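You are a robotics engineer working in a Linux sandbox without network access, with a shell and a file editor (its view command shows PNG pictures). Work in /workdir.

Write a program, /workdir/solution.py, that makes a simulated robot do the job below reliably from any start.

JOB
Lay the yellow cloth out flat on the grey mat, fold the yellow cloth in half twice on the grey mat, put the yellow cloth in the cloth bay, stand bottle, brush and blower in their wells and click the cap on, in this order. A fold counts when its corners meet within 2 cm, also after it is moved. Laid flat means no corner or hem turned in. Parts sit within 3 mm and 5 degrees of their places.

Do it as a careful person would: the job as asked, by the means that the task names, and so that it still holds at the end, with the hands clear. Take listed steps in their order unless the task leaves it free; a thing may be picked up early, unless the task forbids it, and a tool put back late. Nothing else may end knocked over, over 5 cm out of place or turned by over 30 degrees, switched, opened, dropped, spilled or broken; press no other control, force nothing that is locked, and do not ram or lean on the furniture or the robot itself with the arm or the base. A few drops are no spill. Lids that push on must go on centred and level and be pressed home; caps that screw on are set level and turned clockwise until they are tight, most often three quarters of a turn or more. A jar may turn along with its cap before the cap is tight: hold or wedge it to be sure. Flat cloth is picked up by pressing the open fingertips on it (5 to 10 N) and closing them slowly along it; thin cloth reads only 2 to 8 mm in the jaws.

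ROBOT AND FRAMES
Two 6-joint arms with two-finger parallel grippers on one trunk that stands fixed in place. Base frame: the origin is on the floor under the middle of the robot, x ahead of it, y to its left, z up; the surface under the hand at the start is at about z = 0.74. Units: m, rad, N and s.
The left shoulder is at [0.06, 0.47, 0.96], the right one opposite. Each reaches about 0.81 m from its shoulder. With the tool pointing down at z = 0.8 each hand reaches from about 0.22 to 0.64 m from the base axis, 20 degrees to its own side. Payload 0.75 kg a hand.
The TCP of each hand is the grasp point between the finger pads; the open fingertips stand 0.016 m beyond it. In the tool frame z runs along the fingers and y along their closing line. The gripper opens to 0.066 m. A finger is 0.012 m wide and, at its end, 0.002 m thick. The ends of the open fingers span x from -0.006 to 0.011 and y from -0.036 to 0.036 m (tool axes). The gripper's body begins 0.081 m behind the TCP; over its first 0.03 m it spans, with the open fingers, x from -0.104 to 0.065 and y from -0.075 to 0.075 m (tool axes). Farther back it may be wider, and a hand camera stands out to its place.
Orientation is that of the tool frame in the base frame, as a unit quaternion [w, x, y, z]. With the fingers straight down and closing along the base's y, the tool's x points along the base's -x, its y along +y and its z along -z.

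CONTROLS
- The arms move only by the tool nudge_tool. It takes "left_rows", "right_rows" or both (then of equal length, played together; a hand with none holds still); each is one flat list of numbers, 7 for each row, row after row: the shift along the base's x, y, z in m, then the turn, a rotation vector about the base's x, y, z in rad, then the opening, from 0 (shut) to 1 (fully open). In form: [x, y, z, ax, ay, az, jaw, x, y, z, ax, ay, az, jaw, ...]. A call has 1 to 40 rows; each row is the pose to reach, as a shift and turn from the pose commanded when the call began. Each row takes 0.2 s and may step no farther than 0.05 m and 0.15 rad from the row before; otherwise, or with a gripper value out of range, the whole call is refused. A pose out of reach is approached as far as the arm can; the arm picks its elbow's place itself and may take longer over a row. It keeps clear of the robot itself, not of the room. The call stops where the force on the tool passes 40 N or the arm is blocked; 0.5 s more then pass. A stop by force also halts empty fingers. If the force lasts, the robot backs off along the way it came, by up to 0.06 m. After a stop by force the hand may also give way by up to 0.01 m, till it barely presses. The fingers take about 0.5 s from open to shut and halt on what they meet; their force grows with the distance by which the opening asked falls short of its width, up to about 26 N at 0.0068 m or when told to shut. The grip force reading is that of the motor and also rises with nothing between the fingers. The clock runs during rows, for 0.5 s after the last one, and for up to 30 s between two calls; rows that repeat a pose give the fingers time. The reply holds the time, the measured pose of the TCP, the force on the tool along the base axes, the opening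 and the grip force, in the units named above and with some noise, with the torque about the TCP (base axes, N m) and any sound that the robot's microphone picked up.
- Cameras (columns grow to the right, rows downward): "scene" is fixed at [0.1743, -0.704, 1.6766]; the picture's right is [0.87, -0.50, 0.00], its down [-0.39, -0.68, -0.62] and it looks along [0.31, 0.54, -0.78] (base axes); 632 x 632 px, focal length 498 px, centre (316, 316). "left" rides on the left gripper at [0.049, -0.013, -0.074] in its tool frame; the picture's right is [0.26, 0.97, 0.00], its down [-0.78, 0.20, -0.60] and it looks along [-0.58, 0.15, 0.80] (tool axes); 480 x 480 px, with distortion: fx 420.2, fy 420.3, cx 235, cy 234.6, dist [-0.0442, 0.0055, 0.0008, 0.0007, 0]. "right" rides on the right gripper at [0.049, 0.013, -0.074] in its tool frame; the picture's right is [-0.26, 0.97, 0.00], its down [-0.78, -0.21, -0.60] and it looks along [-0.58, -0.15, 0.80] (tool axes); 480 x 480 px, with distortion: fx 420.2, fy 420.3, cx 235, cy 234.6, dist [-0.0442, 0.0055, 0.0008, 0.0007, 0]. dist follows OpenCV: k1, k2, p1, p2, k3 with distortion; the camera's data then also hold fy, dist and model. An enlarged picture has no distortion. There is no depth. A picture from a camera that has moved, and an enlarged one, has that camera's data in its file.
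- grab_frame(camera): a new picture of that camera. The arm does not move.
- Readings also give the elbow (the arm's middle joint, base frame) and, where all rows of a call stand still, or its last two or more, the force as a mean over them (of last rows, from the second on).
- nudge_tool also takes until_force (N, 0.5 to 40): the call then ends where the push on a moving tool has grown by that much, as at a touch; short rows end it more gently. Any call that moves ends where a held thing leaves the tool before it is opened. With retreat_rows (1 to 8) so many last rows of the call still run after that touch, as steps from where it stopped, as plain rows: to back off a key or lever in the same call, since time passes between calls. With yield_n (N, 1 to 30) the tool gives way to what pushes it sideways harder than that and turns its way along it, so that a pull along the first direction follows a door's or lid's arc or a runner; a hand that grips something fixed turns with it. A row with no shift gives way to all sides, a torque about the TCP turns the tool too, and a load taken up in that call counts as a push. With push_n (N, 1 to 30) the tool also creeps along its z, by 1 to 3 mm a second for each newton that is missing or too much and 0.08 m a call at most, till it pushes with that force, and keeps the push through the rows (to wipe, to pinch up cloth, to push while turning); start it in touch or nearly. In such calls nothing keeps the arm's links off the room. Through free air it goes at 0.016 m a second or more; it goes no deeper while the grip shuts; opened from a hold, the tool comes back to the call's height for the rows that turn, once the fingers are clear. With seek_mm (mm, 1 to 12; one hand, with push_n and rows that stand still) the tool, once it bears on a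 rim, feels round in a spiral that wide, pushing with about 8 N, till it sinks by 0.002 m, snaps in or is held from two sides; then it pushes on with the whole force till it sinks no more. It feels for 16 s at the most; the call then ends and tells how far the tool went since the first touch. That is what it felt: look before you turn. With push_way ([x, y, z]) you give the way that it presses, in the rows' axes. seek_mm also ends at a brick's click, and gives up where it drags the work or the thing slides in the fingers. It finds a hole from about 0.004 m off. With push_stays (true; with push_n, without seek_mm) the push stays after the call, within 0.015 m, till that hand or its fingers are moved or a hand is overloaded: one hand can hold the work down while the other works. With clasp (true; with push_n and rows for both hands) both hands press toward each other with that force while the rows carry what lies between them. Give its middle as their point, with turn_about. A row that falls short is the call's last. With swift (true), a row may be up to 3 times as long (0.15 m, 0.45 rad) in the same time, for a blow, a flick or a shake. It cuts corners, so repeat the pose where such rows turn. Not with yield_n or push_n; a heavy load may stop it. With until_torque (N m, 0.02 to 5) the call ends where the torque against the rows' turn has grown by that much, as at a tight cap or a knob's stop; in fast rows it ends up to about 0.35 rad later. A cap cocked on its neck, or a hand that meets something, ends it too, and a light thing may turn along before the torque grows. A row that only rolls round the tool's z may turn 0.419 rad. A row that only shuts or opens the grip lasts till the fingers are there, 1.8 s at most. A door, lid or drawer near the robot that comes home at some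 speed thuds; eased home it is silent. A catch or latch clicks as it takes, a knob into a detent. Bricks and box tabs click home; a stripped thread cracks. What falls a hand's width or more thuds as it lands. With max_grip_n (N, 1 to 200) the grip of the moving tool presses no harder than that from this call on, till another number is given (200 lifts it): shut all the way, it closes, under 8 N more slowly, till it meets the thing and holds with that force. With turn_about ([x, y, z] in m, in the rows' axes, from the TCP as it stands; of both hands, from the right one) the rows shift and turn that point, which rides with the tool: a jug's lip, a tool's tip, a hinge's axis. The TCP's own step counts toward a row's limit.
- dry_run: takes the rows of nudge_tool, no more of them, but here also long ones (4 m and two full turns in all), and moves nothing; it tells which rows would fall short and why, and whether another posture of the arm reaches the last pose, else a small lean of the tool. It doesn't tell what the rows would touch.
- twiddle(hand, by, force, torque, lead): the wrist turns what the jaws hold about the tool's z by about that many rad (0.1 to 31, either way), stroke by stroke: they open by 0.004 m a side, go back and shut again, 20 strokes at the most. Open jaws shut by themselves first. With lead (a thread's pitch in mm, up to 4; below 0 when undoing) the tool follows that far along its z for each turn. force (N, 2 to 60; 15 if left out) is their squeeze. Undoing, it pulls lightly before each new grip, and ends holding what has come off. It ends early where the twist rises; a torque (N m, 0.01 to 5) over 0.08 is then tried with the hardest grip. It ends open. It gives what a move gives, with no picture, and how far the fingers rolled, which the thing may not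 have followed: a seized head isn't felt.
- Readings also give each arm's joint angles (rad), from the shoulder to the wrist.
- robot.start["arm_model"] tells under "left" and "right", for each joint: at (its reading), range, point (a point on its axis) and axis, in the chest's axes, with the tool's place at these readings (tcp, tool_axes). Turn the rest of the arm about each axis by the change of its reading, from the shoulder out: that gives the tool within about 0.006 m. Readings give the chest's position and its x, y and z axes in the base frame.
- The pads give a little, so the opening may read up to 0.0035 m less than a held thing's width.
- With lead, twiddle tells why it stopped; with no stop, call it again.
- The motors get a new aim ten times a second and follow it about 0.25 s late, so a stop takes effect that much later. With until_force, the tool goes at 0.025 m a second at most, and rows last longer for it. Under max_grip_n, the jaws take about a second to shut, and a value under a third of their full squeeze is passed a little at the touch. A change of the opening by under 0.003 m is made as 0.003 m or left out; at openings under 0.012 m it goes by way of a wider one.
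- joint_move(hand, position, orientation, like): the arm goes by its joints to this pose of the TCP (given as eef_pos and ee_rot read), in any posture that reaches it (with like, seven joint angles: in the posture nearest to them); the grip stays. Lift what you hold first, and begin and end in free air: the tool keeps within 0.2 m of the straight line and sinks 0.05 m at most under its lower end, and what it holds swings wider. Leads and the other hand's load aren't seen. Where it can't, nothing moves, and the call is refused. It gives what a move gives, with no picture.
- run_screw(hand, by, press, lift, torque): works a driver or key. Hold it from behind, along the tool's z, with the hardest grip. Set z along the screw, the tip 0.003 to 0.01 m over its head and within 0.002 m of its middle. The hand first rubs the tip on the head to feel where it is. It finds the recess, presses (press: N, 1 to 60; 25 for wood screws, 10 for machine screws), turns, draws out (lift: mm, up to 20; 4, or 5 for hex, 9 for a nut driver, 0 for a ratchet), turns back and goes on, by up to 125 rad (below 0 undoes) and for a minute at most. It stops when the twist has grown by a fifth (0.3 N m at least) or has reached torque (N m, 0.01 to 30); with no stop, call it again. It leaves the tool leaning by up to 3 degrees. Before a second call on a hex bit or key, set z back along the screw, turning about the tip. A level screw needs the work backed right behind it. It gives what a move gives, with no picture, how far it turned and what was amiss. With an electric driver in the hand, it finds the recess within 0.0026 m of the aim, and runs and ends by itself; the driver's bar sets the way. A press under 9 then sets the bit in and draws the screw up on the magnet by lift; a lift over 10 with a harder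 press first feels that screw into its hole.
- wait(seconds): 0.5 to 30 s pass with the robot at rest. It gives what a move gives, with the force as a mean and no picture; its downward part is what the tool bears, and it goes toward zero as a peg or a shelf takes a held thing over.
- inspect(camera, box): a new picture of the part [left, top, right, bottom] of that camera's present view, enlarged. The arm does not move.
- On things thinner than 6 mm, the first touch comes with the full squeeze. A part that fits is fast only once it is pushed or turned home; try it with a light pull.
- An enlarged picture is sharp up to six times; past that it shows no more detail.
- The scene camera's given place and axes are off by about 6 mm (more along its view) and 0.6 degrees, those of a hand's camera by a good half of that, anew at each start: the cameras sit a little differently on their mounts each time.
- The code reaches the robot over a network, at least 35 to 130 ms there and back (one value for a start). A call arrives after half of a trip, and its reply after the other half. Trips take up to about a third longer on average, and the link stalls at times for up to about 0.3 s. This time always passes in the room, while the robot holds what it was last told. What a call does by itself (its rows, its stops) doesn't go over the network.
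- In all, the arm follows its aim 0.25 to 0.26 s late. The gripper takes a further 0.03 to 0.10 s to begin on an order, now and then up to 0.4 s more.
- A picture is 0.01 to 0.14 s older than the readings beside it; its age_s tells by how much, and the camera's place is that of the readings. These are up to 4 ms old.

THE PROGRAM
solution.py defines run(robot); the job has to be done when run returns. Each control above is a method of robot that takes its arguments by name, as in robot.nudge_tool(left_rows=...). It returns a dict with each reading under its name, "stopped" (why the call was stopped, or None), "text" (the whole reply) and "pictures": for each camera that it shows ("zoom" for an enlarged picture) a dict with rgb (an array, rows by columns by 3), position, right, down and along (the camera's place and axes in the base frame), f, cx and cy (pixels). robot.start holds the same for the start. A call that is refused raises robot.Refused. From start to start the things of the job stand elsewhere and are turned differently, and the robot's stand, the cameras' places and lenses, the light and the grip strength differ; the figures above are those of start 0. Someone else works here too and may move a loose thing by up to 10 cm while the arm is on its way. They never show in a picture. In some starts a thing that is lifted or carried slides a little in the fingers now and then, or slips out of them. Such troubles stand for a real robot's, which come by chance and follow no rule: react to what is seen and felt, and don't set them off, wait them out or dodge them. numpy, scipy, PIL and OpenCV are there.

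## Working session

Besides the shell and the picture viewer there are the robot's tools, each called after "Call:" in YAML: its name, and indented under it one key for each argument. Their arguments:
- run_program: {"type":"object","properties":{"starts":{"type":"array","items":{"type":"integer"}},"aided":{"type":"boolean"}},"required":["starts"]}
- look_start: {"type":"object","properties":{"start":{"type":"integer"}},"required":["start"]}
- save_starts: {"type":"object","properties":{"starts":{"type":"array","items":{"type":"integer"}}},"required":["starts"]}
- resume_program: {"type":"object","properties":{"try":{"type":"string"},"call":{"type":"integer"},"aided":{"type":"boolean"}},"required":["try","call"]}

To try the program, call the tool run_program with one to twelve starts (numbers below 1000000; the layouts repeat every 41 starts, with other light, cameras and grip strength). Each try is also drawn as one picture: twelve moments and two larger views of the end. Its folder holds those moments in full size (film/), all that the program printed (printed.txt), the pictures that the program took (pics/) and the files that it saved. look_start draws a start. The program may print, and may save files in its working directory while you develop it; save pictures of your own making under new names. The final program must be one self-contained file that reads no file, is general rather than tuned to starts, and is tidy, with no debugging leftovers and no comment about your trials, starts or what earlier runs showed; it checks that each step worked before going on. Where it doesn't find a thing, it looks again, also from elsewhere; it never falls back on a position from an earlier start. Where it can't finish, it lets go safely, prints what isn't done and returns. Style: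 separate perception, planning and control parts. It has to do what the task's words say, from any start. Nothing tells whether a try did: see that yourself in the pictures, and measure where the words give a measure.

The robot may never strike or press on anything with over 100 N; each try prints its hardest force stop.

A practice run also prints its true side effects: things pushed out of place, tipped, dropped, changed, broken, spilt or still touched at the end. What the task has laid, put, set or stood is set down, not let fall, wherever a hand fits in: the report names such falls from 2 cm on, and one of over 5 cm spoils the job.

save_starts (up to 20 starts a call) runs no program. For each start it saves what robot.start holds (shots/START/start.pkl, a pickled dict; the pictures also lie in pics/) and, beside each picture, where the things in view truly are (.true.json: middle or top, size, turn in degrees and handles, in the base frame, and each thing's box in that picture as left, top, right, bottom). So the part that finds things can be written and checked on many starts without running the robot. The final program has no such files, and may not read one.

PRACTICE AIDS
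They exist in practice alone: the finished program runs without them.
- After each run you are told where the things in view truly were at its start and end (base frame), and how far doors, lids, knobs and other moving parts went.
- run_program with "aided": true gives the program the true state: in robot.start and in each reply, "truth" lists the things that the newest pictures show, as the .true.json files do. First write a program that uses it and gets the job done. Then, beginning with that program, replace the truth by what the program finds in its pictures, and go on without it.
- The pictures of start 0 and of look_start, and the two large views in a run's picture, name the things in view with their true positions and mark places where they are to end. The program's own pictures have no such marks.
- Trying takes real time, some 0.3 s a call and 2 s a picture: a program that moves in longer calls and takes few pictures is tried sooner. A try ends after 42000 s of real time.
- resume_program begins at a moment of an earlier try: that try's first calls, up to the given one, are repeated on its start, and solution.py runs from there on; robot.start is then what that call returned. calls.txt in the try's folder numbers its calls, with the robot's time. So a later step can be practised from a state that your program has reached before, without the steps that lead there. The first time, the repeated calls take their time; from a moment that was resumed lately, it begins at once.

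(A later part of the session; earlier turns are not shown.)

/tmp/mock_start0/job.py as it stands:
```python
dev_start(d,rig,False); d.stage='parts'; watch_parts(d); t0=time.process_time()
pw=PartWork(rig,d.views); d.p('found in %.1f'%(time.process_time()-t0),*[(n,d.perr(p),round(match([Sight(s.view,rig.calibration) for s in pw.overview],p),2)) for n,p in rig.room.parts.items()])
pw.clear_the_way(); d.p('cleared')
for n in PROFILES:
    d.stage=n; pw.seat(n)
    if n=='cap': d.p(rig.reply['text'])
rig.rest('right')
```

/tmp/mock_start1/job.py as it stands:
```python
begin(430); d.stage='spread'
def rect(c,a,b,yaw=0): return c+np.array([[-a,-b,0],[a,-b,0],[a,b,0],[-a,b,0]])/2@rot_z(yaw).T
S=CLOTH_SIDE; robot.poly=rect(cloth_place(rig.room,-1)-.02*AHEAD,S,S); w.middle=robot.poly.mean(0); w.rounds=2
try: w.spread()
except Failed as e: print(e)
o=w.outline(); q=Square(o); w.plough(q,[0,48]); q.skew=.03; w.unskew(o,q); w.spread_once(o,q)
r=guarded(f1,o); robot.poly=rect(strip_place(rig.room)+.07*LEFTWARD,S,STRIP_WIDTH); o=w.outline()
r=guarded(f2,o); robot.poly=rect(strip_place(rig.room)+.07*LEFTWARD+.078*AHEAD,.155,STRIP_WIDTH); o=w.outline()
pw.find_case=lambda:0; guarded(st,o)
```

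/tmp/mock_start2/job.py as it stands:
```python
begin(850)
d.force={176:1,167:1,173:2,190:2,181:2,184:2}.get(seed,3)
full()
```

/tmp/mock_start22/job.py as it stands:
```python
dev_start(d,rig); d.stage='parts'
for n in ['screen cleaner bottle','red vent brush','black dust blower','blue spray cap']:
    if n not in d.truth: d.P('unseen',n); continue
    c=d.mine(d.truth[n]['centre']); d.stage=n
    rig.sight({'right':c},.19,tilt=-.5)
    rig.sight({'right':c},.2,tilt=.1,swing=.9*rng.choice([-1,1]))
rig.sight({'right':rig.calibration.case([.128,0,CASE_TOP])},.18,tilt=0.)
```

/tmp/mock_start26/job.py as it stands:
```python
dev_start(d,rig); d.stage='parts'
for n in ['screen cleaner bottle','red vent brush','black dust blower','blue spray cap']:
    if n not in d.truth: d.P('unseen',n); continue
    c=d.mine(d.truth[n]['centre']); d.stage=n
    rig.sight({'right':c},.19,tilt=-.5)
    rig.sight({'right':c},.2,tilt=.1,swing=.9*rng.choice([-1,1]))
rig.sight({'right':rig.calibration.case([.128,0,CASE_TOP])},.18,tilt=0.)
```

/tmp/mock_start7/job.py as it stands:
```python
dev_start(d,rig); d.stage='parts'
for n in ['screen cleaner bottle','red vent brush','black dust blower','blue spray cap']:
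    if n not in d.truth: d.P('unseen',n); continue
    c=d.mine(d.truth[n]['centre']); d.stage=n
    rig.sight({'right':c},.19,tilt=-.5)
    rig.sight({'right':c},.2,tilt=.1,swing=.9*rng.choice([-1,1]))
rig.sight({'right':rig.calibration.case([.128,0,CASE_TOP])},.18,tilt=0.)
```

```bash
cd /workdir; for r in runs/073_*; do echo "== $r"; grep -E "FLAT|F1 |clamped: |meet|\] down|\] out |F2 |LAYERS rel|BAY|scooped" $r/log.txt | sed -E 's/ \(\[\[.*//; s/, /,/g' | cut -c1-200; done
```

```text
== runs/073_start167
[208 332] FLAT after 264 0.98 sides [313,317,314,312] skew 1.2 z [1,7,1,1] at [475,-43] 208
[228 371] F1 far/near [7,-5,5] [6,22,0] sheet [315,150,322,148] 11 excess 16 228
== runs/073_start171
[308 569] FLAT after 503 0.97 sides [313,310,305,311] skew 0.7 z [2,8,15,1] at [508,-18] 308
[328 606] F1 far/near [-3,8,2] [2,8,11] sheet [320,163,316,147] 11 excess 15 328
[342 626] scooped left [314,-7,750] 0.0034
[347 630] clamped: depth 14 moved [[6,0,7],[34,-3,8]] near-tip [[-19,7,2],[10,11,14]] 0.0034
[358 652] meet: miss [-3,-8] true [-5,-6] near-far [-19,-4,17] z 20
[360 653] meet: miss [-5,-3] true [-7,-2] near-far [-16,-7,12] z 15
[362 654] meet: miss [-4,-7] true [-6,-3] near-far [-18,-6,9] z 13
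[364 656] meet: miss [-2,-2] true [-4,-1] near-far [-19,-9,10] z 15
[365 656] down far [[1,-3,10],[-1,3,14]] near [[-3,-10,25],[-36,-8,20]] near-tip [[13,12,10],[-20,13,5]] [0.0031,0.0024]
[372 665] out far [[2,-5,5],[-2,5,3]] near [[9,-10,14],[-20,5,11]] near-tip [[58,-25,-51],[29,-11,-54]] [0.0163,0.0161]
[377 679] F2 max 32 near-far [-5,-3,8] sheet [162,159,173,155] 14 excess 19 377
[393 698] scooped right [465,-121,755] 0.0031
[400 711] LAYERS released tip [-49,-76,79] diag 0.97 186 z 18 [[-4,4,-1],[-9,-16,10],[-15,6,2]] 24
[406 717] BAY max 24 [53,71,761] outline [-91,-88] [80,77] excess 13 406
[422 745] BAY max 19 [52,76,758] outline [-90,-88] [86,82] excess 10 422
== runs/073_start173
[372 532] FLAT after 461 0.98 sides [307,313,295,306] skew -4.6 z [11,6,16,3] at [418,-62] 372
[394 572] F1 far/near [16,10,9] [9,-15,17] sheet [316,159,322,152] 9 excess 12 394
[409 594] scooped left [296,-2,747] 0.0027
[414 598] clamped: depth 14 moved [[-1,-1,-2],[-9,10,-8]] near-tip [[-26,6,-5],[-25,3,6]] 0.0027
[424 618] meet: miss [-13,0] true [-15,-10] near-far [18,-3,24] z 20
[426 620] meet: miss [-12,2] true [-12,-7] near-far [15,-5,17] z 14
[428 621] meet: miss [-10,3] true [-12,-8] near-far [15,-4,19] z 15
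[430 622] meet: miss [-10,3] true [-12,-7] near-far [15,-6,19] z 14
[432 623] down far [[-8,-5,1],[8,5,9]] near [[21,-10,26],[11,-1,22]] near-tip [[26,6,11],[17,15,7]] [0.0025,0.0023]
[439 632] out far [[-8,-6,1],[8,6,3]] near [[27,-7,19],[24,1,1]] near-tip [[61,-33,-47],[59,-25,-65]] [0.0169,0.0166]
[444 646] F2 max 39 near-far [25,-4,8] sheet [164,158,168,156] 11 excess 15 444
== runs/073_start176
[294 473] FLAT after 438 1.0 sides [316,313,307,315] skew -0.9 z [4,1,13,6] at [464,-105] 294
[315 513] F1 far/near [-19,17,-6] [-15,-26,16] sheet [319,147,332,157] 16 excess 22 315
[332 545] F1 far/near [-105,127,-4] [7,73,7] sheet [142,312,142,312] 70 excess 170 332
[335 549] F1 far/near [-108,124,-4] [5,73,7] sheet [144,338,144,338] 72 excess 185 335
[338 552] F1 far/near [-108,124,-4] [5,73,7] sheet [144,339,144,339] 71 excess 186 338
== runs/073_start178
[138 224] FLAT after 191 0.99 sides [315,318,314,312] skew 1.1 z [1,7,3,6] at [465,-85] 138
[160 270] F1 far/near [-2,-2,5] [-4,8,2] sheet [321,160,315,149] 8 excess 12 160
[174 291] scooped left [311,-23,748] 0.0024
[179 296] clamped: depth 14 moved [[5,-2,9],[7,-3,17]] near-tip [[-15,6,2],[-17,13,12]] 0.0024
[202 331] meet: miss [1,1] true [1,0] near-far [-11,-13,24] z 18
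[204 332] meet: miss [-1,-1] true [-1,-1] near-far [-10,-11,20] z 14
[205 332] down far [[1,0,7],[-1,0,9]] near [[-5,-15,25],[-14,-7,31]] near-tip [[13,6,11],[4,14,17]] [0.0024,0.0024]
[212 342] out far [[1,0,3],[-1,0,5]] near [[6,-21,9],[-2,1,8]] near-tip [[46,-26,-53],[39,-5,-54]] [0.0168,0.0168]
[217 356] F2 max 22 near-far [0,-10,4] sheet [169,168,147,156] 20 excess 28 217
== runs/073_start179
[228 314] FLAT after 239 0.99 sides [315,317,314,314] skew 1.1 z [1,6,3,6] at [461,-99] 228
[250 355] F1 far/near [-3,0,3] [-1,4,4] sheet [320,163,321,153] 4 excess 10 250
[265 378] scooped left [314,-21,749] 0.0024
[270 382] clamped: depth 14 moved [[8,-3,12],[4,-1,15]] near-tip [[-17,10,4],[-22,16,11]] 0.0024
[282 405] meet: miss [-4,-3] true [-6,-6] near-far [-3,-8,34] z 20
[284 406] meet: miss [-4,-1] true [-5,-4] near-far [-3,-9,32] z 18
[286 408] meet: miss [-6,-3] true [-7,-5] near-far [-1,-8,33] z 16
[288 409] meet: miss [-5,-3] true [-7,-5] near-far [-1,-8,31] z 16
[290 410] down far [[2,0,4],[-2,0,6]] near [[0,-14,36],[-2,-1,36]] near-tip [[12,4,20],[10,17,20]] [0.0027,0.002]
[297 419] out far [[1,1,1],[-1,-1,3]] near [[12,7,6],[12,14,1]] near-tip [[40,11,-47],[40,18,-52]] [0.0167,0.016]
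[302 434] F2 max 20 near-far [15,6,2] sheet [173,166,159,157] 12 excess 18 302
[318 454] scooped right [469,-144,755] 0.0058
[325 466] LAYERS released tip [-69,-75,74] diag 0.82 199 z 13 [[-6,0,2],[8,-7,7],[11,-6,0]] 18
[331 474] BAY max 18 [70,71,755] outline [-81,-88] [88,74] excess 13 331
== runs/073_start181
[432 712] FLAT after 642 0.98 sides [308,315,313,316] skew -0.7 z [1,3,6,1] at [455,-146] 432
[453 750] F1 far/near [-14,47,-7] [-46,20,-15] sheet [325,172,313,131] 11 excess 22 453
[468 772] scooped left [304,-27,745] 0.0019
[473 776] clamped: depth 14 moved [[-3,11,-8],[7,11,13]] near-tip [[16,3,3],[-19,23,9]] 0.0019
[484 798] meet: miss [-8,-2] true [-1,-28] near-far [-66,-43,24] z 19
[486 799] meet: miss [0,1] true [7,-26] near-far [-71,-44,21] z 14
[487 799] down far [[7,-24,10],[-7,24,4]] near [[-129,-109,25],[-14,22,33]] near-tip [[-103,-113,11],[12,18,19]] [0.0019,0.0025]
[494 808] out far [[7,-24,7],[-7,24,1]] near [[-129,-110,26],[1,26,11]] near-tip [[-77,-157,-40],[53,-21,-55]] [0.0164,0.0167]
[499 822] F2 max 189 near-far [-66,-38,14] sheet [159,175,154,165] 8 excess 22 499
== runs/073_start184
[218 352] FLAT after 280 1.0 sides [312,315,315,316] skew -0.7 z [4,3,1,4] at [452,-95] 218
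[240 396] F1 far/near [-7,22,2] [-5,8,4] sheet [325,164,314,134] 9 excess 19 240
[254 417] scooped left [312,-23,747] 0.0027
[259 421] clamped: depth 14 moved [[6,3,11],[5,1,15]] near-tip [[-16,13,5],[-22,19,13]] 0.0027
[270 442] meet: miss [-5,0] true [-2,-12] near-far [-10,3,38] z 22
[272 444] meet: miss [-7,2] true [-4,-10] near-far [-8,2,30] z 14
[274 445] meet: miss [-7,1] true [-4,-10] near-far [-8,1,29] z 13
[276 446] meet: miss [-7,2] true [-4,-10] near-far [-8,1,30] z 13
[278 447] down far [[5,-11,1],[-5,11,3]] near [[-5,-4,29],[-12,5,35]] near-tip [[9,9,14],[2,19,20]] [0.0027,0.0023]
[285 456] out far [[5,-12,1],[-5,12,2]] near [[0,7,8],[2,18,4]] near-tip [[45,-22,-54],[47,-11,-58]] [0.0163,0.0163]
[290 470] F2 max 30 near-far [3,13,4] sheet [161,171,155,147] 8 excess 18 290
[308 505] F2 max 31 near-far [4,16,6] sheet [163,167,152,148] 11 excess 16 308
[324 523] scooped right [468,-122,754] 0.0084
[331 536] LAYERS released tip [-50,-73,77] diag 0.85 181 z 13 [[8,23,1],[-2,9,7],[15,9,4]] 24
[337 542] BAY max 24 [66,74,756] outline [-85,-88] [87,84] excess 9 337
== runs/073_start188
[126 216] FLAT after 183 0.98 sides [306,317,310,311] skew -1.1 z [1,4,10,8] at [476,-61] 126
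[148 255] F1 far/near [3,15,2] [2,7,13] sheet [323,160,321,150] 11 excess 15 148
[162 277] scooped left [313,-14,747] 0.0029
[167 280] clamped: depth 14 moved [[8,0,9],[4,-1,4]] near-tip [[-18,6,3],[-20,12,11]] 0.0029
[179 303] meet: miss [0,-4] true [-3,-9] near-far [-6,-1,20] z 22
[181 304] meet: miss [-1,-3] true [-5,-8] near-far [-4,-2,12] z 14
[183 306] meet: miss [-3,-1] true [-6,-6] near-far [-3,-5,14] z 14
[185 307] meet: miss [-2,-1] true [-5,-5] near-far [-4,-5,12] z 12
[186 307] down far [[0,-5,10],[0,5,14]] near [[1,-10,22],[-8,-1,27]] near-tip [[15,7,10],[6,16,15]] [0.0027,0.0019]
[193 316] out far [[0,-4,9],[0,4,13]] near [[8,-3,20],[-2,7,13]] near-tip [[50,-15,-43],[40,-5,-50]] [0.0162,0.017]
[198 331] F2 max 16 near-far [3,2,5] sheet [165,176,164,150] 9 excess 23 198
[376 634] FLAT after 275 0.99 sides [306,308,308,311] skew 0.8 z [1,2,8,8] at [474,-61] 376
== runs/073_start190
[158 251] FLAT after 184 0.99 sides [317,316,308,315] skew 0.0 z [1,7,15,6] at [420,-139] 158
[180 296] F1 far/near [-2,0,4] [1,-4,13] sheet [317,161,317,149] 5 excess 8 180
[194 318] scooped left [301,-22,749] 0.0025
[199 322] clamped: depth 14 moved [[8,4,2],[3,3,2]] near-tip [[-18,14,-6],[-22,10,7]] 0.0025
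[211 344] meet: miss [-3,-7] true [-3,-9] near-far [-7,-8,30] z 20
[213 345] meet: miss [-3,-5] true [-2,-9] near-far [-8,-8,28] z 15
[215 346] meet: miss [-3,-6] true [-2,-9] near-far [-8,-8,27] z 15
[217 348] meet: miss [-2,-6] true [-1,-9] near-far [-8,-8,26] z 15
[219 349] down far [[1,0,1],[-1,0,6]] near [[-12,-17,33],[-3,0,26]] near-tip [[5,-3,18],[14,14,11]] [0.0025,0.003]
[226 358] out far [[0,0,1],[0,0,2]] near [[11,3,17],[16,4,2]] near-tip [[39,5,-42],[44,7,-57]] [0.016,0.016]
[231 372] F2 max 19 near-far [14,1,8] sheet [170,164,162,156] 19 excess 27 231
[422 658] FLAT after 257 0.99 sides [312,316,315,312] skew 0.1 z [8,5,1,4] at [393,-143] 422
[445 709] F1 far/near [-5,22,8] [-9,14,0] sheet [320,164,324,149] 12 excess 17 445
[459 735] scooped left [308,-18,749] 0.0025
[464 739] clamped: depth 14 moved [[0,0,9],[5,0,19]] near-tip [[-17,8,1],[-21,22,11]] 0.0025
[476 762] meet: miss [-14,2] true [-12,-8] near-far [4,1,33] z 20
[478 764] meet: miss [-16,-7] true [-13,-10] near-far [5,2,27] z 18
[480 765] meet: miss [-14,-10] true [-12,-11] near-far [4,4,25] z 16
[482 767] meet: miss [-15,-11] true [-12,-11] near-far [5,4,25] z 16
[484 768] down far [[3,-9,1],[-3,9,11]] near [[8,-4,27],[2,12,32]] near-tip [[15,7,13],[9,23,18]] [0.0027,0.0023]
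[491 777] out far [[5,-9,1],[-5,9,5]] near [[9,6,16],[15,20,2]] near-tip [[28,2,-41],[34,16,-55]] [0.0163,0.016]
[498 794] F2 max 31 near-far [15,9,6] sheet [167,150,162,166] 9 excess 13 498
[514 814] scooped right [443,-136,756] 0.0047
[521 828] LAYERS released tip [-71,-71,76] diag 0.77 192 z 13 [[4,4,4],[4,-8,15],[20,-14,1]] 24
[527 834] BAY max 24 [75,65,758] outline [-82,-86] [90,83] excess 15 527
== runs/073_start195
[173 282] FLAT after 216 0.97 sides [314,316,314,305] skew 0.2 z [1,1,1,8] at [462,-139] 173
[195 322] F1 far/near [5,-3,1] [2,5,2] sheet [312,160,320,135] 7 excess 18 195
[208 344] scooped left [312,-47,749] 0.0029
[213 348] clamped: depth 14 moved [[16,0,14],[12,1,19]] near-tip [[-12,13,7],[-14,18,14]] 0.0029
[225 370] meet: miss [-13,2] true [-11,-4] near-far [-1,-5,21] z 21
[227 372] meet: miss [-3,3] true [-3,-4] near-far [-10,-4,22] z 17
[229 373] meet: miss [-1,1] true [-2,-7] near-far [-11,-1,22] z 17
[230 373] down far [[0,2,9],[0,-2,10]] near [[-7,-5,30],[-15,3,33]] near-tip [[11,11,13],[2,18,16]] [0.0031,0.002]
[237 382] out far [[-1,3,3],[1,-3,4]] near [[8,-3,17],[7,8,8]] near-tip [[34,-1,-42],[33,10,-51]] [0.0167,0.016]
[242 397] F2 max 17 near-far [8,1,9] sheet [168,157,161,157] 24 excess 34 242
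== runs/073_start198
[295 493] FLAT after 458 0.98 sides [314,315,313,314] skew -0.2 z [6,1,5,13] at [460,-74] 295
[317 532] F1 far/near [-19,72,-3] [-18,14,1] sheet [326,186,318,135] 13 excess 33 317
```

```bash
cd /workdir; for r in runs/067_*; do echo "== $r"; grep -E "FLAT|F1 |\] out |F2 |BAY" $r/log.txt | sed -E 's/ \(\[\[.*//; s/, /,/g' | cut -c1-200; done
```

```text
== runs/067_start125
[140 223] FLAT after 155 0.98 sides [309,316,312,311] skew -0.2 z [3,9,12,6] at [465,-101] 140
[162 268] F1 far/near [1,-1,9] [-1,10,13] sheet [312,161,320,148] 16 excess 22 162
[207 330] out far [[-2,0,2],[2,0,4]] near [[-10,7,12],[-15,22,1]] near-tip [[43,5,-47],[39,20,-58]] [0.0168,0.017]
[212 345] F2 max 28 near-far [-10,16,3] sheet [151,174,176,155] 18 excess 25 212
[262 393] BAY max 19 [69,62,756] outline [-94,-95] [72,73] excess 17 262
== runs/067_start127
[167 256] FLAT after 193 0.98 sides [316,315,313,314] skew 0.5 z [1,5,7,7] at [463,-92] 167
[188 300] F1 far/near [-3,3,1] [-4,3,5] sheet [314,161,319,139] 11 excess 15 188
[229 360] out far [[2,-1,4],[-2,1,5]] near [[-132,-108,16],[9,-5,18]] near-tip [[-86,-132,-50],[55,-29,-48]] [0.0168,0.0164]
[234 374] F2 max 174 near-far [-63,-55,13] sheet [155,165,155,153] 21 excess 29 234
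[284 423] BAY max 19 [61,71,765] outline [-90,-91] [73,73] excess 8 284
== runs/067_start135
[194 274] FLAT after 241 1.0 sides [315,318,315,313] skew 0.8 z [1,5,6,3] at [467,-98] 194
[216 315] F1 far/near [-2,1,1] [-3,2,6] sheet [315,159,321,150] 14 excess 19 216
[263 380] out far [[2,0,2],[-2,0,3]] near [[-9,-3,32],[-12,10,10]] near-tip [[46,-34,-34],[44,-21,-56]] [0.0168,0.016]
[268 394] F2 max 32 near-far [-11,3,19] sheet [163,179,147,154] 18 excess 26 268
[318 444] BAY max 17 [73,63,759] outline [-80,-93] [81,72] excess 6 318
== runs/067_start137
[125 196] FLAT after 164 0.98 sides [309,318,313,310] skew -0.2 z [10,1,1,5] at [466,-92] 125
[147 240] F1 far/near [-5,9,4] [-4,9,1] sheet [317,152,318,154] 9 excess 12 147
[191 300] out far [[2,-4,1],[-2,4,1]] near [[-16,25,8],[-5,25,4]] near-tip [[37,16,-53],[48,16,-57]] [0.0168,0.0164]
[196 315] F2 max 35 near-far [-7,26,5] sheet [161,171,157,154] 13 excess 18 196
[245 361] BAY max 24 [82,58,757] outline [-80,-98] [86,70] excess 11 245
== runs/067_start142
[148 236] FLAT after 169 0.98 sides [310,316,315,310] skew -0.1 z [5,7,1,6] at [466,-98] 148
[169 276] F1 far/near [3,-5,6] [3,10,2] sheet [320,165,319,140] 9 excess 13 169
[214 343] out far [[-2,2,4],[2,-2,4]] near [[-10,1,10],[-23,13,12]] near-tip [[46,-27,-58],[33,-15,-56]] [0.0168,0.0162]
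[219 358] F2 max 30 near-far [-16,8,7] sheet [165,180,155,155] 7 excess 27 219
[268 407] BAY max 11 [67,71,760] outline [-91,-83] [71,75] excess 11 268
== runs/067_start144
== runs/067_start147
[193 254] FLAT after 222 0.98 sides [314,314,313,314] skew 1.2 z [1,8,9,4] at [476,-57] 193
[215 291] F1 far/near [-3,-2,8] [0,7,11] sheet [316,162,323,151] 8 excess 11 215
[255 346] out far [[0,1,3],[0,-1,7]] near [[-6,0,13],[-8,10,7]] near-tip [[42,-32,-52],[41,-21,-58]] [0.017,0.0164]
[260 361] F2 max 14 near-far [-7,5,5] sheet [157,174,168,155] 10 excess 21 260
[309 405] BAY max 10 [84,57,759] outline [-84,-97] [89,73] excess 7 309
== runs/067_start148
[250 328] FLAT after 265 0.98 sides [315,316,313,312] skew 0.7 z [1,7,3,5] at [465,-99] 250
[272 374] F1 far/near [0,-1,4] [1,8,4] sheet [319,163,319,141] 10 excess 15 272
[313 434] out far [[-1,0,1],[1,0,3]] near [[-6,-4,19],[-8,9,5]] near-tip [[43,-24,-44],[42,-11,-58]] [0.0169,0.0161]
[318 449] F2 max 19 near-far [-7,3,10] sheet [156,167,162,155] 7 excess 14 318
[368 499] BAY max 16 [68,70,760] outline [-89,-85] [71,73] excess 5 368
== runs/067_start155
== runs/067_start157
== runs/067_start160
[161 269] FLAT after 203 1.0 sides [317,318,314,314] skew 0.4 z [1,1,1,6] at [425,-141] 161
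[183 316] F1 far/near [-3,5,1] [-2,10,0] sheet [316,153,318,153] 9 excess 12 183
[228 378] out far [[1,-3,1],[-1,3,4]] near [[-11,16,14],[-13,25,3]] near-tip [[38,-19,-50],[36,-10,-61]] [0.0168,0.0168]
[233 393] F2 max 31 near-far [-11,21,6] sheet [164,194,156,149] 10 excess 41 233
[283 442] BAY max 13 [67,60,757] outline [-89,-98] [71,70] excess 15 283
== runs/067_start162
```

```bash
cd /workdir; for s in 198 181 184 176 179; do echo "== $s"; awk '/FLAT/{f=1} f{print} /F1 /{if(f)exit}' runs/073_start$s/log.txt | sed -E 's/, /,/g' | cut -c1-270; done
```

```text
== 198
[295 493] FLAT after 458 0.98 sides [314,315,313,314] skew -0.2 z [6,1,5,13] at [460,-74] 295
[298 500] pinch {'l': ([459,71,740],(-1.58),(0.0),0.55),'r': ([457,-221,740],(-1.58),(0.0),0.55)}
[304 509] pinched {'l': (0,142,[464,67,743],0.0023),'r': (2,126,[461,-217,742],0.0022)} ([[606,84,745],[607,-232,741],[337,-241,745],[322,76,747]],0.88)
[306 515] carried {'l': (3,145,[293,52,917],0.0023),'r': (2,130,[583,50,923],0.0022)} ([[280,59,772],[593,73,778],[606,13,801],[296,37,773]],0.11)
[307 517] hang {'l': (3,144,[293,52,917],0.0023),'r': (2,129,[583,50,923],0.0022)} ([[279,58,772],[593,69,777],[607,21,799],[296,35,774]],0.1)
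[309 520] carried {'l': (3,110,[295,-125,753],0.0023),'r': (2,74,[587,-125,750],0.0022)} ([[275,-3,742],[590,14,741],[612,-56,744],[295,-16,741]],0.49)
[311 524] released ([[276,-3,742],[590,13,741],[612,-58,744],[295,-16,741]],0.52)
[317 532] outline area 0.53 ([[276,-3,742],[590,13,741],[612,-58,744],[295,-16,741]],0.52) [((0.86),3,128),((1.0),2,113),((1.0),0,3)]
[317 532]    sheet [326,186,318,135] ragged 13 blunt [3,1,7,1]
[317 532] F1 far/near [-19,72,-3] [-18,14,1] sheet [326,186,318,135] 13 excess 33 317
== 181
[432 712] FLAT after 642 0.98 sides [308,315,313,316] skew -0.7 z [1,3,6,1] at [455,-146] 432
[435 719] pinch {'l': ([459,1,740],(-1.62),(0.4),0.55),'r': ([446,-291,740],(-1.62),(0.0),0.55)}
[440 726] pinched {'l': (2,140,[459,-2,745],0.0025),'r': (0,130,[449,-290,742],0.0025)} ([[320,-304,741],[584,-308,743],[598,8,746],[315,12,741]],0.88)
[442 734] carried {'l': (3,144,[298,49,919],0.0025),'r': (0,117,[591,53,923],0.0022)} ([[613,51,808],[597,53,771],[281,44,775],[302,43,775]],0.1)
[443 735] hang {'l': (3,143,[298,50,919],0.0025),'r': (0,118,[591,53,924],0.0022)} ([[613,53,808],[598,56,771],[282,44,775],[302,44,776]],0.11)
[445 739] carried {'l': (3,98,[296,-126,751],0.0025),'r': (0,95,[591,-124,748],0.0022)} ([[600,-30,751],[585,11,744],[276,-14,741],[323,-32,757]],0.45)
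[447 742] released ([[605,-33,750],[588,13,743],[277,-15,741],[324,-32,756]],0.49)
[453 750] outline area 0.50 ([[605,-33,750],[588,13,743],[277,-15,741],[324,-32,756]],0.49) [((0.99),3,117),((1.0),0,111),((0.78),1,8),((1.0),2,7)]
[453 750]    sheet [325,172,313,131] ragged 11 blunt [3,6,7,0]
[453 750] F1 far/near [-14,47,-7] [-46,20,-15] sheet [325,172,313,131] 11 excess 22 453
== 184
[218 352] FLAT after 280 1.0 sides [312,315,315,316] skew -0.7 z [4,3,1,4] at [452,-95] 218
[221 360] pinch {'l': ([455,50,740],(-1.6),(0.1),0.55),'r': ([446,-241,740],(-1.6),(0.0),0.55)}
[227 373] pinched {'l': (3,143,[460,47,743],0.0027),'r': (0,139,[449,-241,742],0.0087)} ([[311,-254,743],[598,-256,743],[602,62,741],[317,64,744]],0.91)
[229 380] carried {'l': (3,147,[298,52,919],0.0023),'r': (0,135,[591,53,924],0.0023)} ([[612,58,790],[607,68,783],[291,54,771],[297,44,772]],0.1)
[230 381] hang {'l': (3,147,[298,52,919],0.0023),'r': (0,136,[591,53,924],0.0023)} ([[613,57,790],[607,67,784],[292,56,771],[297,45,772]],0.1)
[232 385] carried {'l': (3,115,[298,-127,756],0.0027),'r': (0,121,[596,-127,748],0.0023)} ([[602,-6,744],[594,15,744],[281,-6,745],[287,-14,741]],0.47)
[234 388] released ([[608,-13,741],[600,9,743],[286,-4,745],[291,-12,741]],0.48)
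[240 396] outline area 0.49 ([[608,-13,741],[600,9,743],[286,-4,745],[291,-12,741]],0.48) [((0.82),3,127),((1.0),0,143),((0.89),1,3),((1.0),3,4)]
[240 396]    sheet [325,164,314,134] ragged 9 blunt [3,1,2,2]
[240 396] F1 far/near [-7,22,2] [-5,8,4] sheet [325,164,314,134] 9 excess 19 240
== 176
[294 473] FLAT after 438 1.0 sides [316,313,307,315] skew -0.9 z [4,1,13,6] at [464,-105] 294
[297 481] pinch {'l': ([466,43,740],(-1.58),(0.1),0.55),'r': ([464,-251,740],(-1.58),(0.0),0.55)}
[302 489] pinched {'l': (0,117,[469,37,743],0.0022),'r': (2,112,[466,-249,742],0.0022)} ([[584,57,754],[324,39,745],[357,-274,745],[612,-253,741]],0.84)
[304 496] carried {'l': (0,120,[304,55,916],0.0022),'r': (2,126,[593,52,923],0.0022)} ([[293,71,798],[311,43,773],[623,41,801],[605,45,796]],0.12)
[305 498] hang {'l': (0,120,[304,55,916],0.0022),'r': (2,125,[593,52,923],0.0022)} ([[293,71,798],[311,43,773],[623,43,802],[605,47,796]],0.12)
[307 501] carried {'l': (0,92,[301,-126,750],0.0022),'r': (2,96,[594,-127,749],0.0022)} ([[289,-34,757],[304,-10,741],[619,-34,747],[599,-18,741]],0.39)
[309 504] released ([[290,-33,757],[305,-8,741],[619,-39,747],[600,-22,741]],0.5)
[315 513] outline area 0.50 ([[290,-33,757],[305,-8,741],[619,-39,747],[600,-22,741]],0.5) [((1.0),0,130),((0.82),2,134),((0.54),2,3),((0.81),1,4)]
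[315 513]    sheet [319,147,332,157] ragged 16 blunt [2,4,12,18]
[315 513] F1 far/near [-19,17,-6] [-15,-26,16] sheet [319,147,332,157] 16 excess 22 315
== 179
[228 314] FLAT after 239 0.99 sides [315,317,314,314] skew 1.1 z [1,6,3,6] at [461,-99] 228
[231 322] pinch {'l': ([463,47,740],(-1.58),(0.1),0.55),'r': ([460,-246,740],(-1.58),(0.0),0.55)}
[237 332] pinched {'l': (3,143,[466,43,743],0.002),'r': (1,142,[465,-243,742],0.0024)} ([[607,-255,745],[323,-258,741],[323,59,745],[608,62,743]],0.91)
[239 338] carried {'l': (2,149,[299,52,917],0.002),'r': (0,136,[589,49,922],0.0024)} ([[609,61,788],[610,48,782],[293,46,769],[293,64,769]],0.12)
[240 340] hang {'l': (2,149,[299,52,918],0.002),'r': (0,136,[589,49,922],0.0024)} ([[609,63,788],[610,53,782],[293,45,769],[292,60,769]],0.12)
[242 344] carried {'l': (2,120,[300,-127,755],0.002),'r': (0,123,[593,-124,748],0.0024)} ([[602,-1,748],[604,0,746],[286,-8,741],[285,-4,745]],0.44)
[244 346] released ([[604,-7,748],[607,-7,745],[289,-6,741],[288,-2,745]],0.5)
[250 355] outline area 0.52 ([[604,-7,748],[607,-7,745],[289,-6,741],[288,-2,745]],0.5) [((0.27),2,141),((1.0),1,160),((1.0),1,4),((1.0),2,2)]
[250 355]    sheet [320,163,321,153] ragged 4 blunt [7,1,1,3]
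[250 355] F1 far/near [-3,0,3] [-1,4,4] sheet [320,163,321,153] 4 excess 10 250
```

View /workdir/runs/073_start198/film.png

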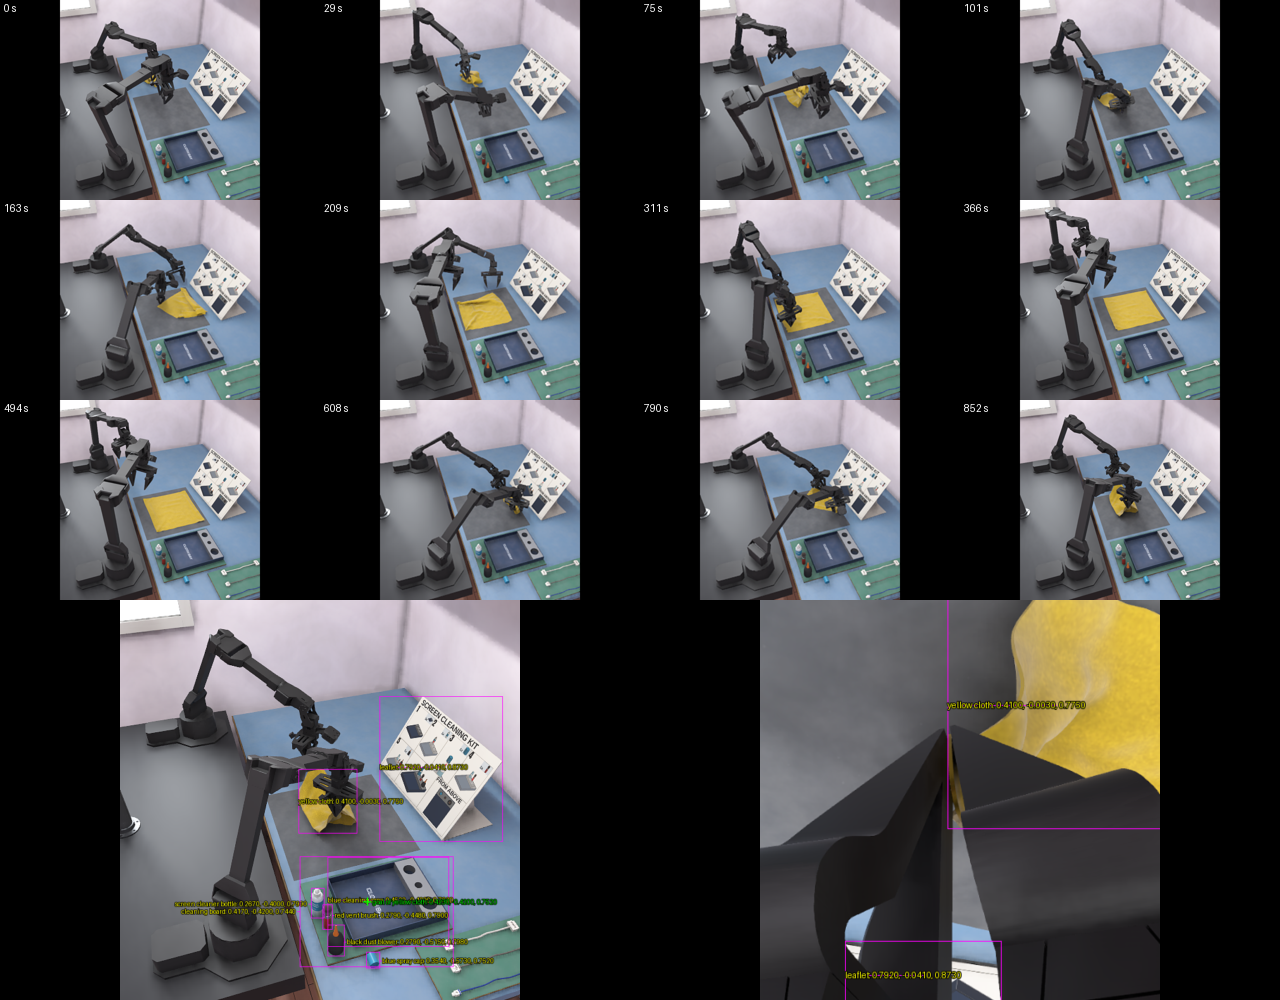

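```bash
cd /workdir; for n in $(ls runs | cut -c1-3 | sort -u); do r=$(ls -d runs/${n}_* | head -1); c=$(ls -d runs/${n}_* | wc -l); f=$r/job.py; [ -f $f ] || f=$r/solution.py; echo "$n x$c $(grep -oE '^def [a-z_0-9]+|^#.*' $f | tr '\n' ' ' | sed 's/def //g' | cut -c1-150) | $(grep -oE 'w\.[a-z_0-9]+\(' $f | sort -u | tr -d '(' | tr '\n' ' ' | sed 's/w\.//g' | cut -c1-120)"; done; ls dev | tr '\n' ' '
```

```text
004 x1 run  | 
005 x3 run  | 
006 x2 run  | 
007 x1 run  | 
008 x1 run  | 
009 x4 run  | 
010 x6 run  | 
011 x1 run  | 
012 x1 run  | 
013 x1 run  | 
014 x1 run  | 
015 x1 run  | 
016 x1 run  | 
017 x1 run  | 
018 x1 run  | 
019 x12 run  | fold_first fold_second outline spread stow 
020 x12 run  | fold_first fold_second outline spread stow 
021 x1  | 
022 x1  | 
023 x1  | 
024 x1  | 
025 x1  | 
026 x1  | 
027 x1  | 
028 x1  | 
029 x12 lim  | spread 
030 x1  | 
031 x1  | 
032 x1  | 
033 x1  | 
034 x1  | outline 
035 x1  | outline 
036 x1  | outline 
037 x1  | 
038 x1  | 
039 x1 show  | outline 
040 x1  | outline 
041 x1 show  | outline 
042 x1 show  | outline 
043 x1 show  | outline 
044 x12  | 
045 x12  | clear_the_way seat 
046 x12  | clear_the_way find_case seat 
047 x12  | spread 
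048 x12  | 
049 x12  | 
050 x1  | 
051 x12  | 
052 x12  | 
053 x12  | 
054 x12  | 
055 x1  | carry clamp_square holds release 
056 x1  | approach carry pinch release 
057 x1  | 
058 x1  | 
059 x1  | 
060 x1  | 
061 x1  | stow 
062 x12  | 
064 x8  | 
065 x1 show rd2  | 
066 x8  | 
067 x12  | 
068 x1  | sweep 
069 x1 after  | sweep 
070 x1 show go  | approach touch 
071 x1 show  | approach 
072 x1 show  | approach 
073 x12  | 
__pycache__ base.py baypics.py cal_16.pkl cal_2.pkl cal_20.pkl cal_24.pkl cal_3.pkl cal_38.pkl cal_7.pkl cal_9.pkl corners.py corners2.py devrun.py dogear.py dogear2.py down.pkl ears.py edges.py exp.py f1num.py f1reg.py f1tab.py f2pics.py f2tab.py first.py first2.py fits.pkl hangnum.py hangs.py heap3.py heap4.py heap5.py heap6.py heaps.py heaps2.py job029.py jobs.py jobs_old.py late.py late2.py lays.py lib.py m1.png m2.png mock.py montage.py onmat.py pdata.py pics.py runner.py seq.py sheet.py shots.py show.py story.py stow.py sttab.py sub.py summ.py swing.py t_c.py t_cal.py t_cloth.py t_down.py t_down2.py t_down3.py t_down4.py t_ears2.py t_ears3.py t_f1.py t_f2.py t_find.py t_fing.py t_first.py t_fit.py t_fix.py t_geo.py t_hand.py t_hand2.py t_hand3.py t_held.py t_kin.py t_kin2.py t_kin3.py t_lay.py t_ov.py t_p2.py t_pair.py t_parts.py t_pplan.py t_reach.py t_rel.py t_sag.py t_servo.py t_sits.py t_skew.py t_sq.py t_st.py t_tidy.py t_tidy2.py tops.py vis.py way.py grep: runs/054_start45/solution.py: No such file or directory
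grep: runs/054_start45/solution.py: No such file or directory
```

```bash
cd /workdir; for n in 021 022 024 026 027 028 030 031 032 033; do r=$(ls -d runs/${n}_* | head -1); echo "=== $r $(wc -l < $r/job.py)"; cut -c1-210 $r/job.py | head -14; cut -c1-170 $r/printed.txt | tail -4; done 2>&1 | cut -c1-215 | head -170
```

```text
=== runs/021_start2 1
begin(2); o=f1(); o=f2(o); st(o)
/workdir/queue/2_a.py 08:04:52
[103] ERR [('job.py', 1), ('jobs.py', 5)] KeyError('middle')
real 1
=== runs/022_start2 1
begin(2); w.v2.update(inset=(.018,.012),jaw=(1.,.8)); w.v3.update(low=0); o=f1(); o=f2(o); st(o)
/workdir/queue/2_b.py 08:05:29
[103] ERR [('job.py', 1), ('jobs.py', 5)] KeyError('middle')
real 1
=== runs/024_start2 5
begin(2); C=d.cloth()[0]; across=unit(np.cross(UP,at_height(C[0]+C[1]-C[2]-C[3],0))); mid=at_height(C.mean(0),TABLE)
for k,(off,lean,speed,push) in enumerate([(.06,.95,.05,3),(-.05,.95,.2,8),(0,1.08,.1,5)]):
    C=d.cloth()[0]; mid=at_height(C.mean(0),TABLE)
    d.stage='sc%d'%k; scoop('left',mid+.008*across+off*np.cross(across,UP),-across,lean,.8 if lean<1 else 1.,.028,speed,push)
    w.held={}; rig.grip({'left':.6}); rig.glide({'left':[rig.tool('left').shifted(.05*across+.01*UP)]},.08); d.p('off',r3(d.cloth()[0]))
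/workdir/queue/2_c.py 08:30:53
[148] ERR [('job.py', 4), ('jobs.py', 26), ('jobs.py', 24)] TypeError("'NoneType' object is not subscriptable")
real 1
=== runs/026_start2 1
begin(2); hem_trial(lean=.25)
[176] off -4 down [1, -1, 3] [-11.13  13.31   8.63] 0.47
[184] closed 0.0023 [0, -3, 1] corners moved [[-5, 2, 0], [-9, 3, -1], [7, 3, -3], [5, 2, 0]]
[186] up 0.0023 [[-10, -6, 0], [-21, -1, 1], [12, -2, 5], [1, -3, 1]]
real 289
=== runs/027_start2 1
begin(2); hem_trial(lean=.6,jaw=.7,sweep=.02,pin=.5)
[174] off -4 down [3, -2, 2] [-6.69  8.14  7.7 ] 0.63
[179] closed 0.0031 [1, -3, 1] corners moved [[-4, 3, 0], [-8, 4, -1], [10, 7, -3], [8, 5, 0]]
[181] up 0.0031 [[-17, 3, 0], [-23, 5, 0], [22, 10, 2], [18, 10, 0]]
real 339
=== runs/028_start2 1
begin(2); w.held={'right':0.}; edge_take('left',np.array([.464,-.012,TABLE]),unit([-.08,-1,0])); ste(lay2(),jaw=.7,lean=.4,sweep=.005,pin=1)
[201] f2 225 [[79, -80, 1], [14, 40, 1], [-59, 98, 1], [-33, -57, 5]] 20
[217] closed right 0.0059 corners moved [[13, 13, 7], [0, 4, 0], [-1, 1, 0], [4, 9, -4]]
[231] st 176 [[55, -64, 25], [50, 49, 40], [-47, 78, 9], [-58, -63, 13]] [43, 55, 762]
real 1047
=== runs/030_start2 4
begin(2); w.v2.update(lead=.002,rows=5); o=f2(); sh=Sheet(o); U,V=sh.ahead,sh.across; d.P('stack',*stack(U,V),d.n)
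for deep in (0.002,.008):
    C=d.cloth()[0]; goal=((C@U).min()-deep)*U+((C@V).min()-deep)*V
    vjog('left',goal,unit(U+V))
[188] f2 62 [[20, -19, 2], [5, 2, 4], [-26, 22, 1], [2, -5, 1]] 22
[188] stack max 62 u [2, -25, 19, 5] v [-5, 23, -20, 2] z [1, 1, 2, 4] at [528, -6] 22
[188] ERR [('job.py', 4), ('jobs.py', 23)] TypeError('cannot unpack non-iterable NoneType object')
real 421
=== runs/031_start2 5
begin(2); U,V=AHEAD,LEFTWARD; d.P('stack',*stack(U,V)); D=unit(U+V)
C=d.cloth()[0]; m=C.mean(0); L=unit(U-V); mid=m+L*(((C-m)@L).max()+((C-m)@L).min())/2
gather(mid-.008*D,D)
C=d.cloth()[0]; m=C.mean(0); mid=m+L*(((C-m)@L).max()+((C-m)@L).min())/2+D*(((C-m)@D).min()-.004)
vjog(mid,D)
[202]  left max 57 u [18, -8, 4, -13] v [-7, 16, -3, -6] z [1, 1, 3, 49] at [522, -6]
[212]  pushed right 10 max 40 u [12, 2, -16, 2] v [-12, 1, 16, -4] z [1, 1, 1, 1] at [512, -19]
[214]  left max 40 u [12, -16, 1, 2] v [-12, 17, -6, 0] z [1, 1, 2, 3] at [512, -20]
real 188
=== runs/032_start2 3
begin(2); C=d.cloth()[0]; d.P(r3(C))
rub(C[1]+[-.025,-.025,0],np.array([0,.018,0]),3.)
rub(C[2]+[.025,-.025,0],np.array([-.018,0,0]),0,z=.002)
/workdir/queue/2_a.py 12:20:48
[148] [[626, -43, 741], [617, -33, 745], [307, -11, 749], [309, -20, 741]]
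[148] ERR [('job.py', 2), ('jobs.py', 64), ('jobs.py', 43)] ValueError('min() iterable argument is empty')
real 1
=== runs/033_start2 3
begin(2); C=d.cloth()[0]; d.P(r3(C))
rub(C[1]+[-.025,-.025,0],np.array([0,.018,0]),3.)
rub(C[2]+[.025,-.025,0],np.array([-.018,0,0]),0,z=.002)
[169]  down right [334, -34, 746] [[0, 0, 0], [0, 0, 0], [0, 0, 0], [0, 0, 0]]
[170]  rubbed [-20, -1, -3] [[-10, 5, 1], [-11, 4, 0], [-15, -4, 2], [-16, -1, 0]]
[172]  left [[-11, 5, 1], [-11, 5, 0], [-16, -2, 0], [-16, -2, 0]] [[615, -18, 742], [606, -9, 744], [294, -14, 749], [297, -23, 741]]
real 95
```

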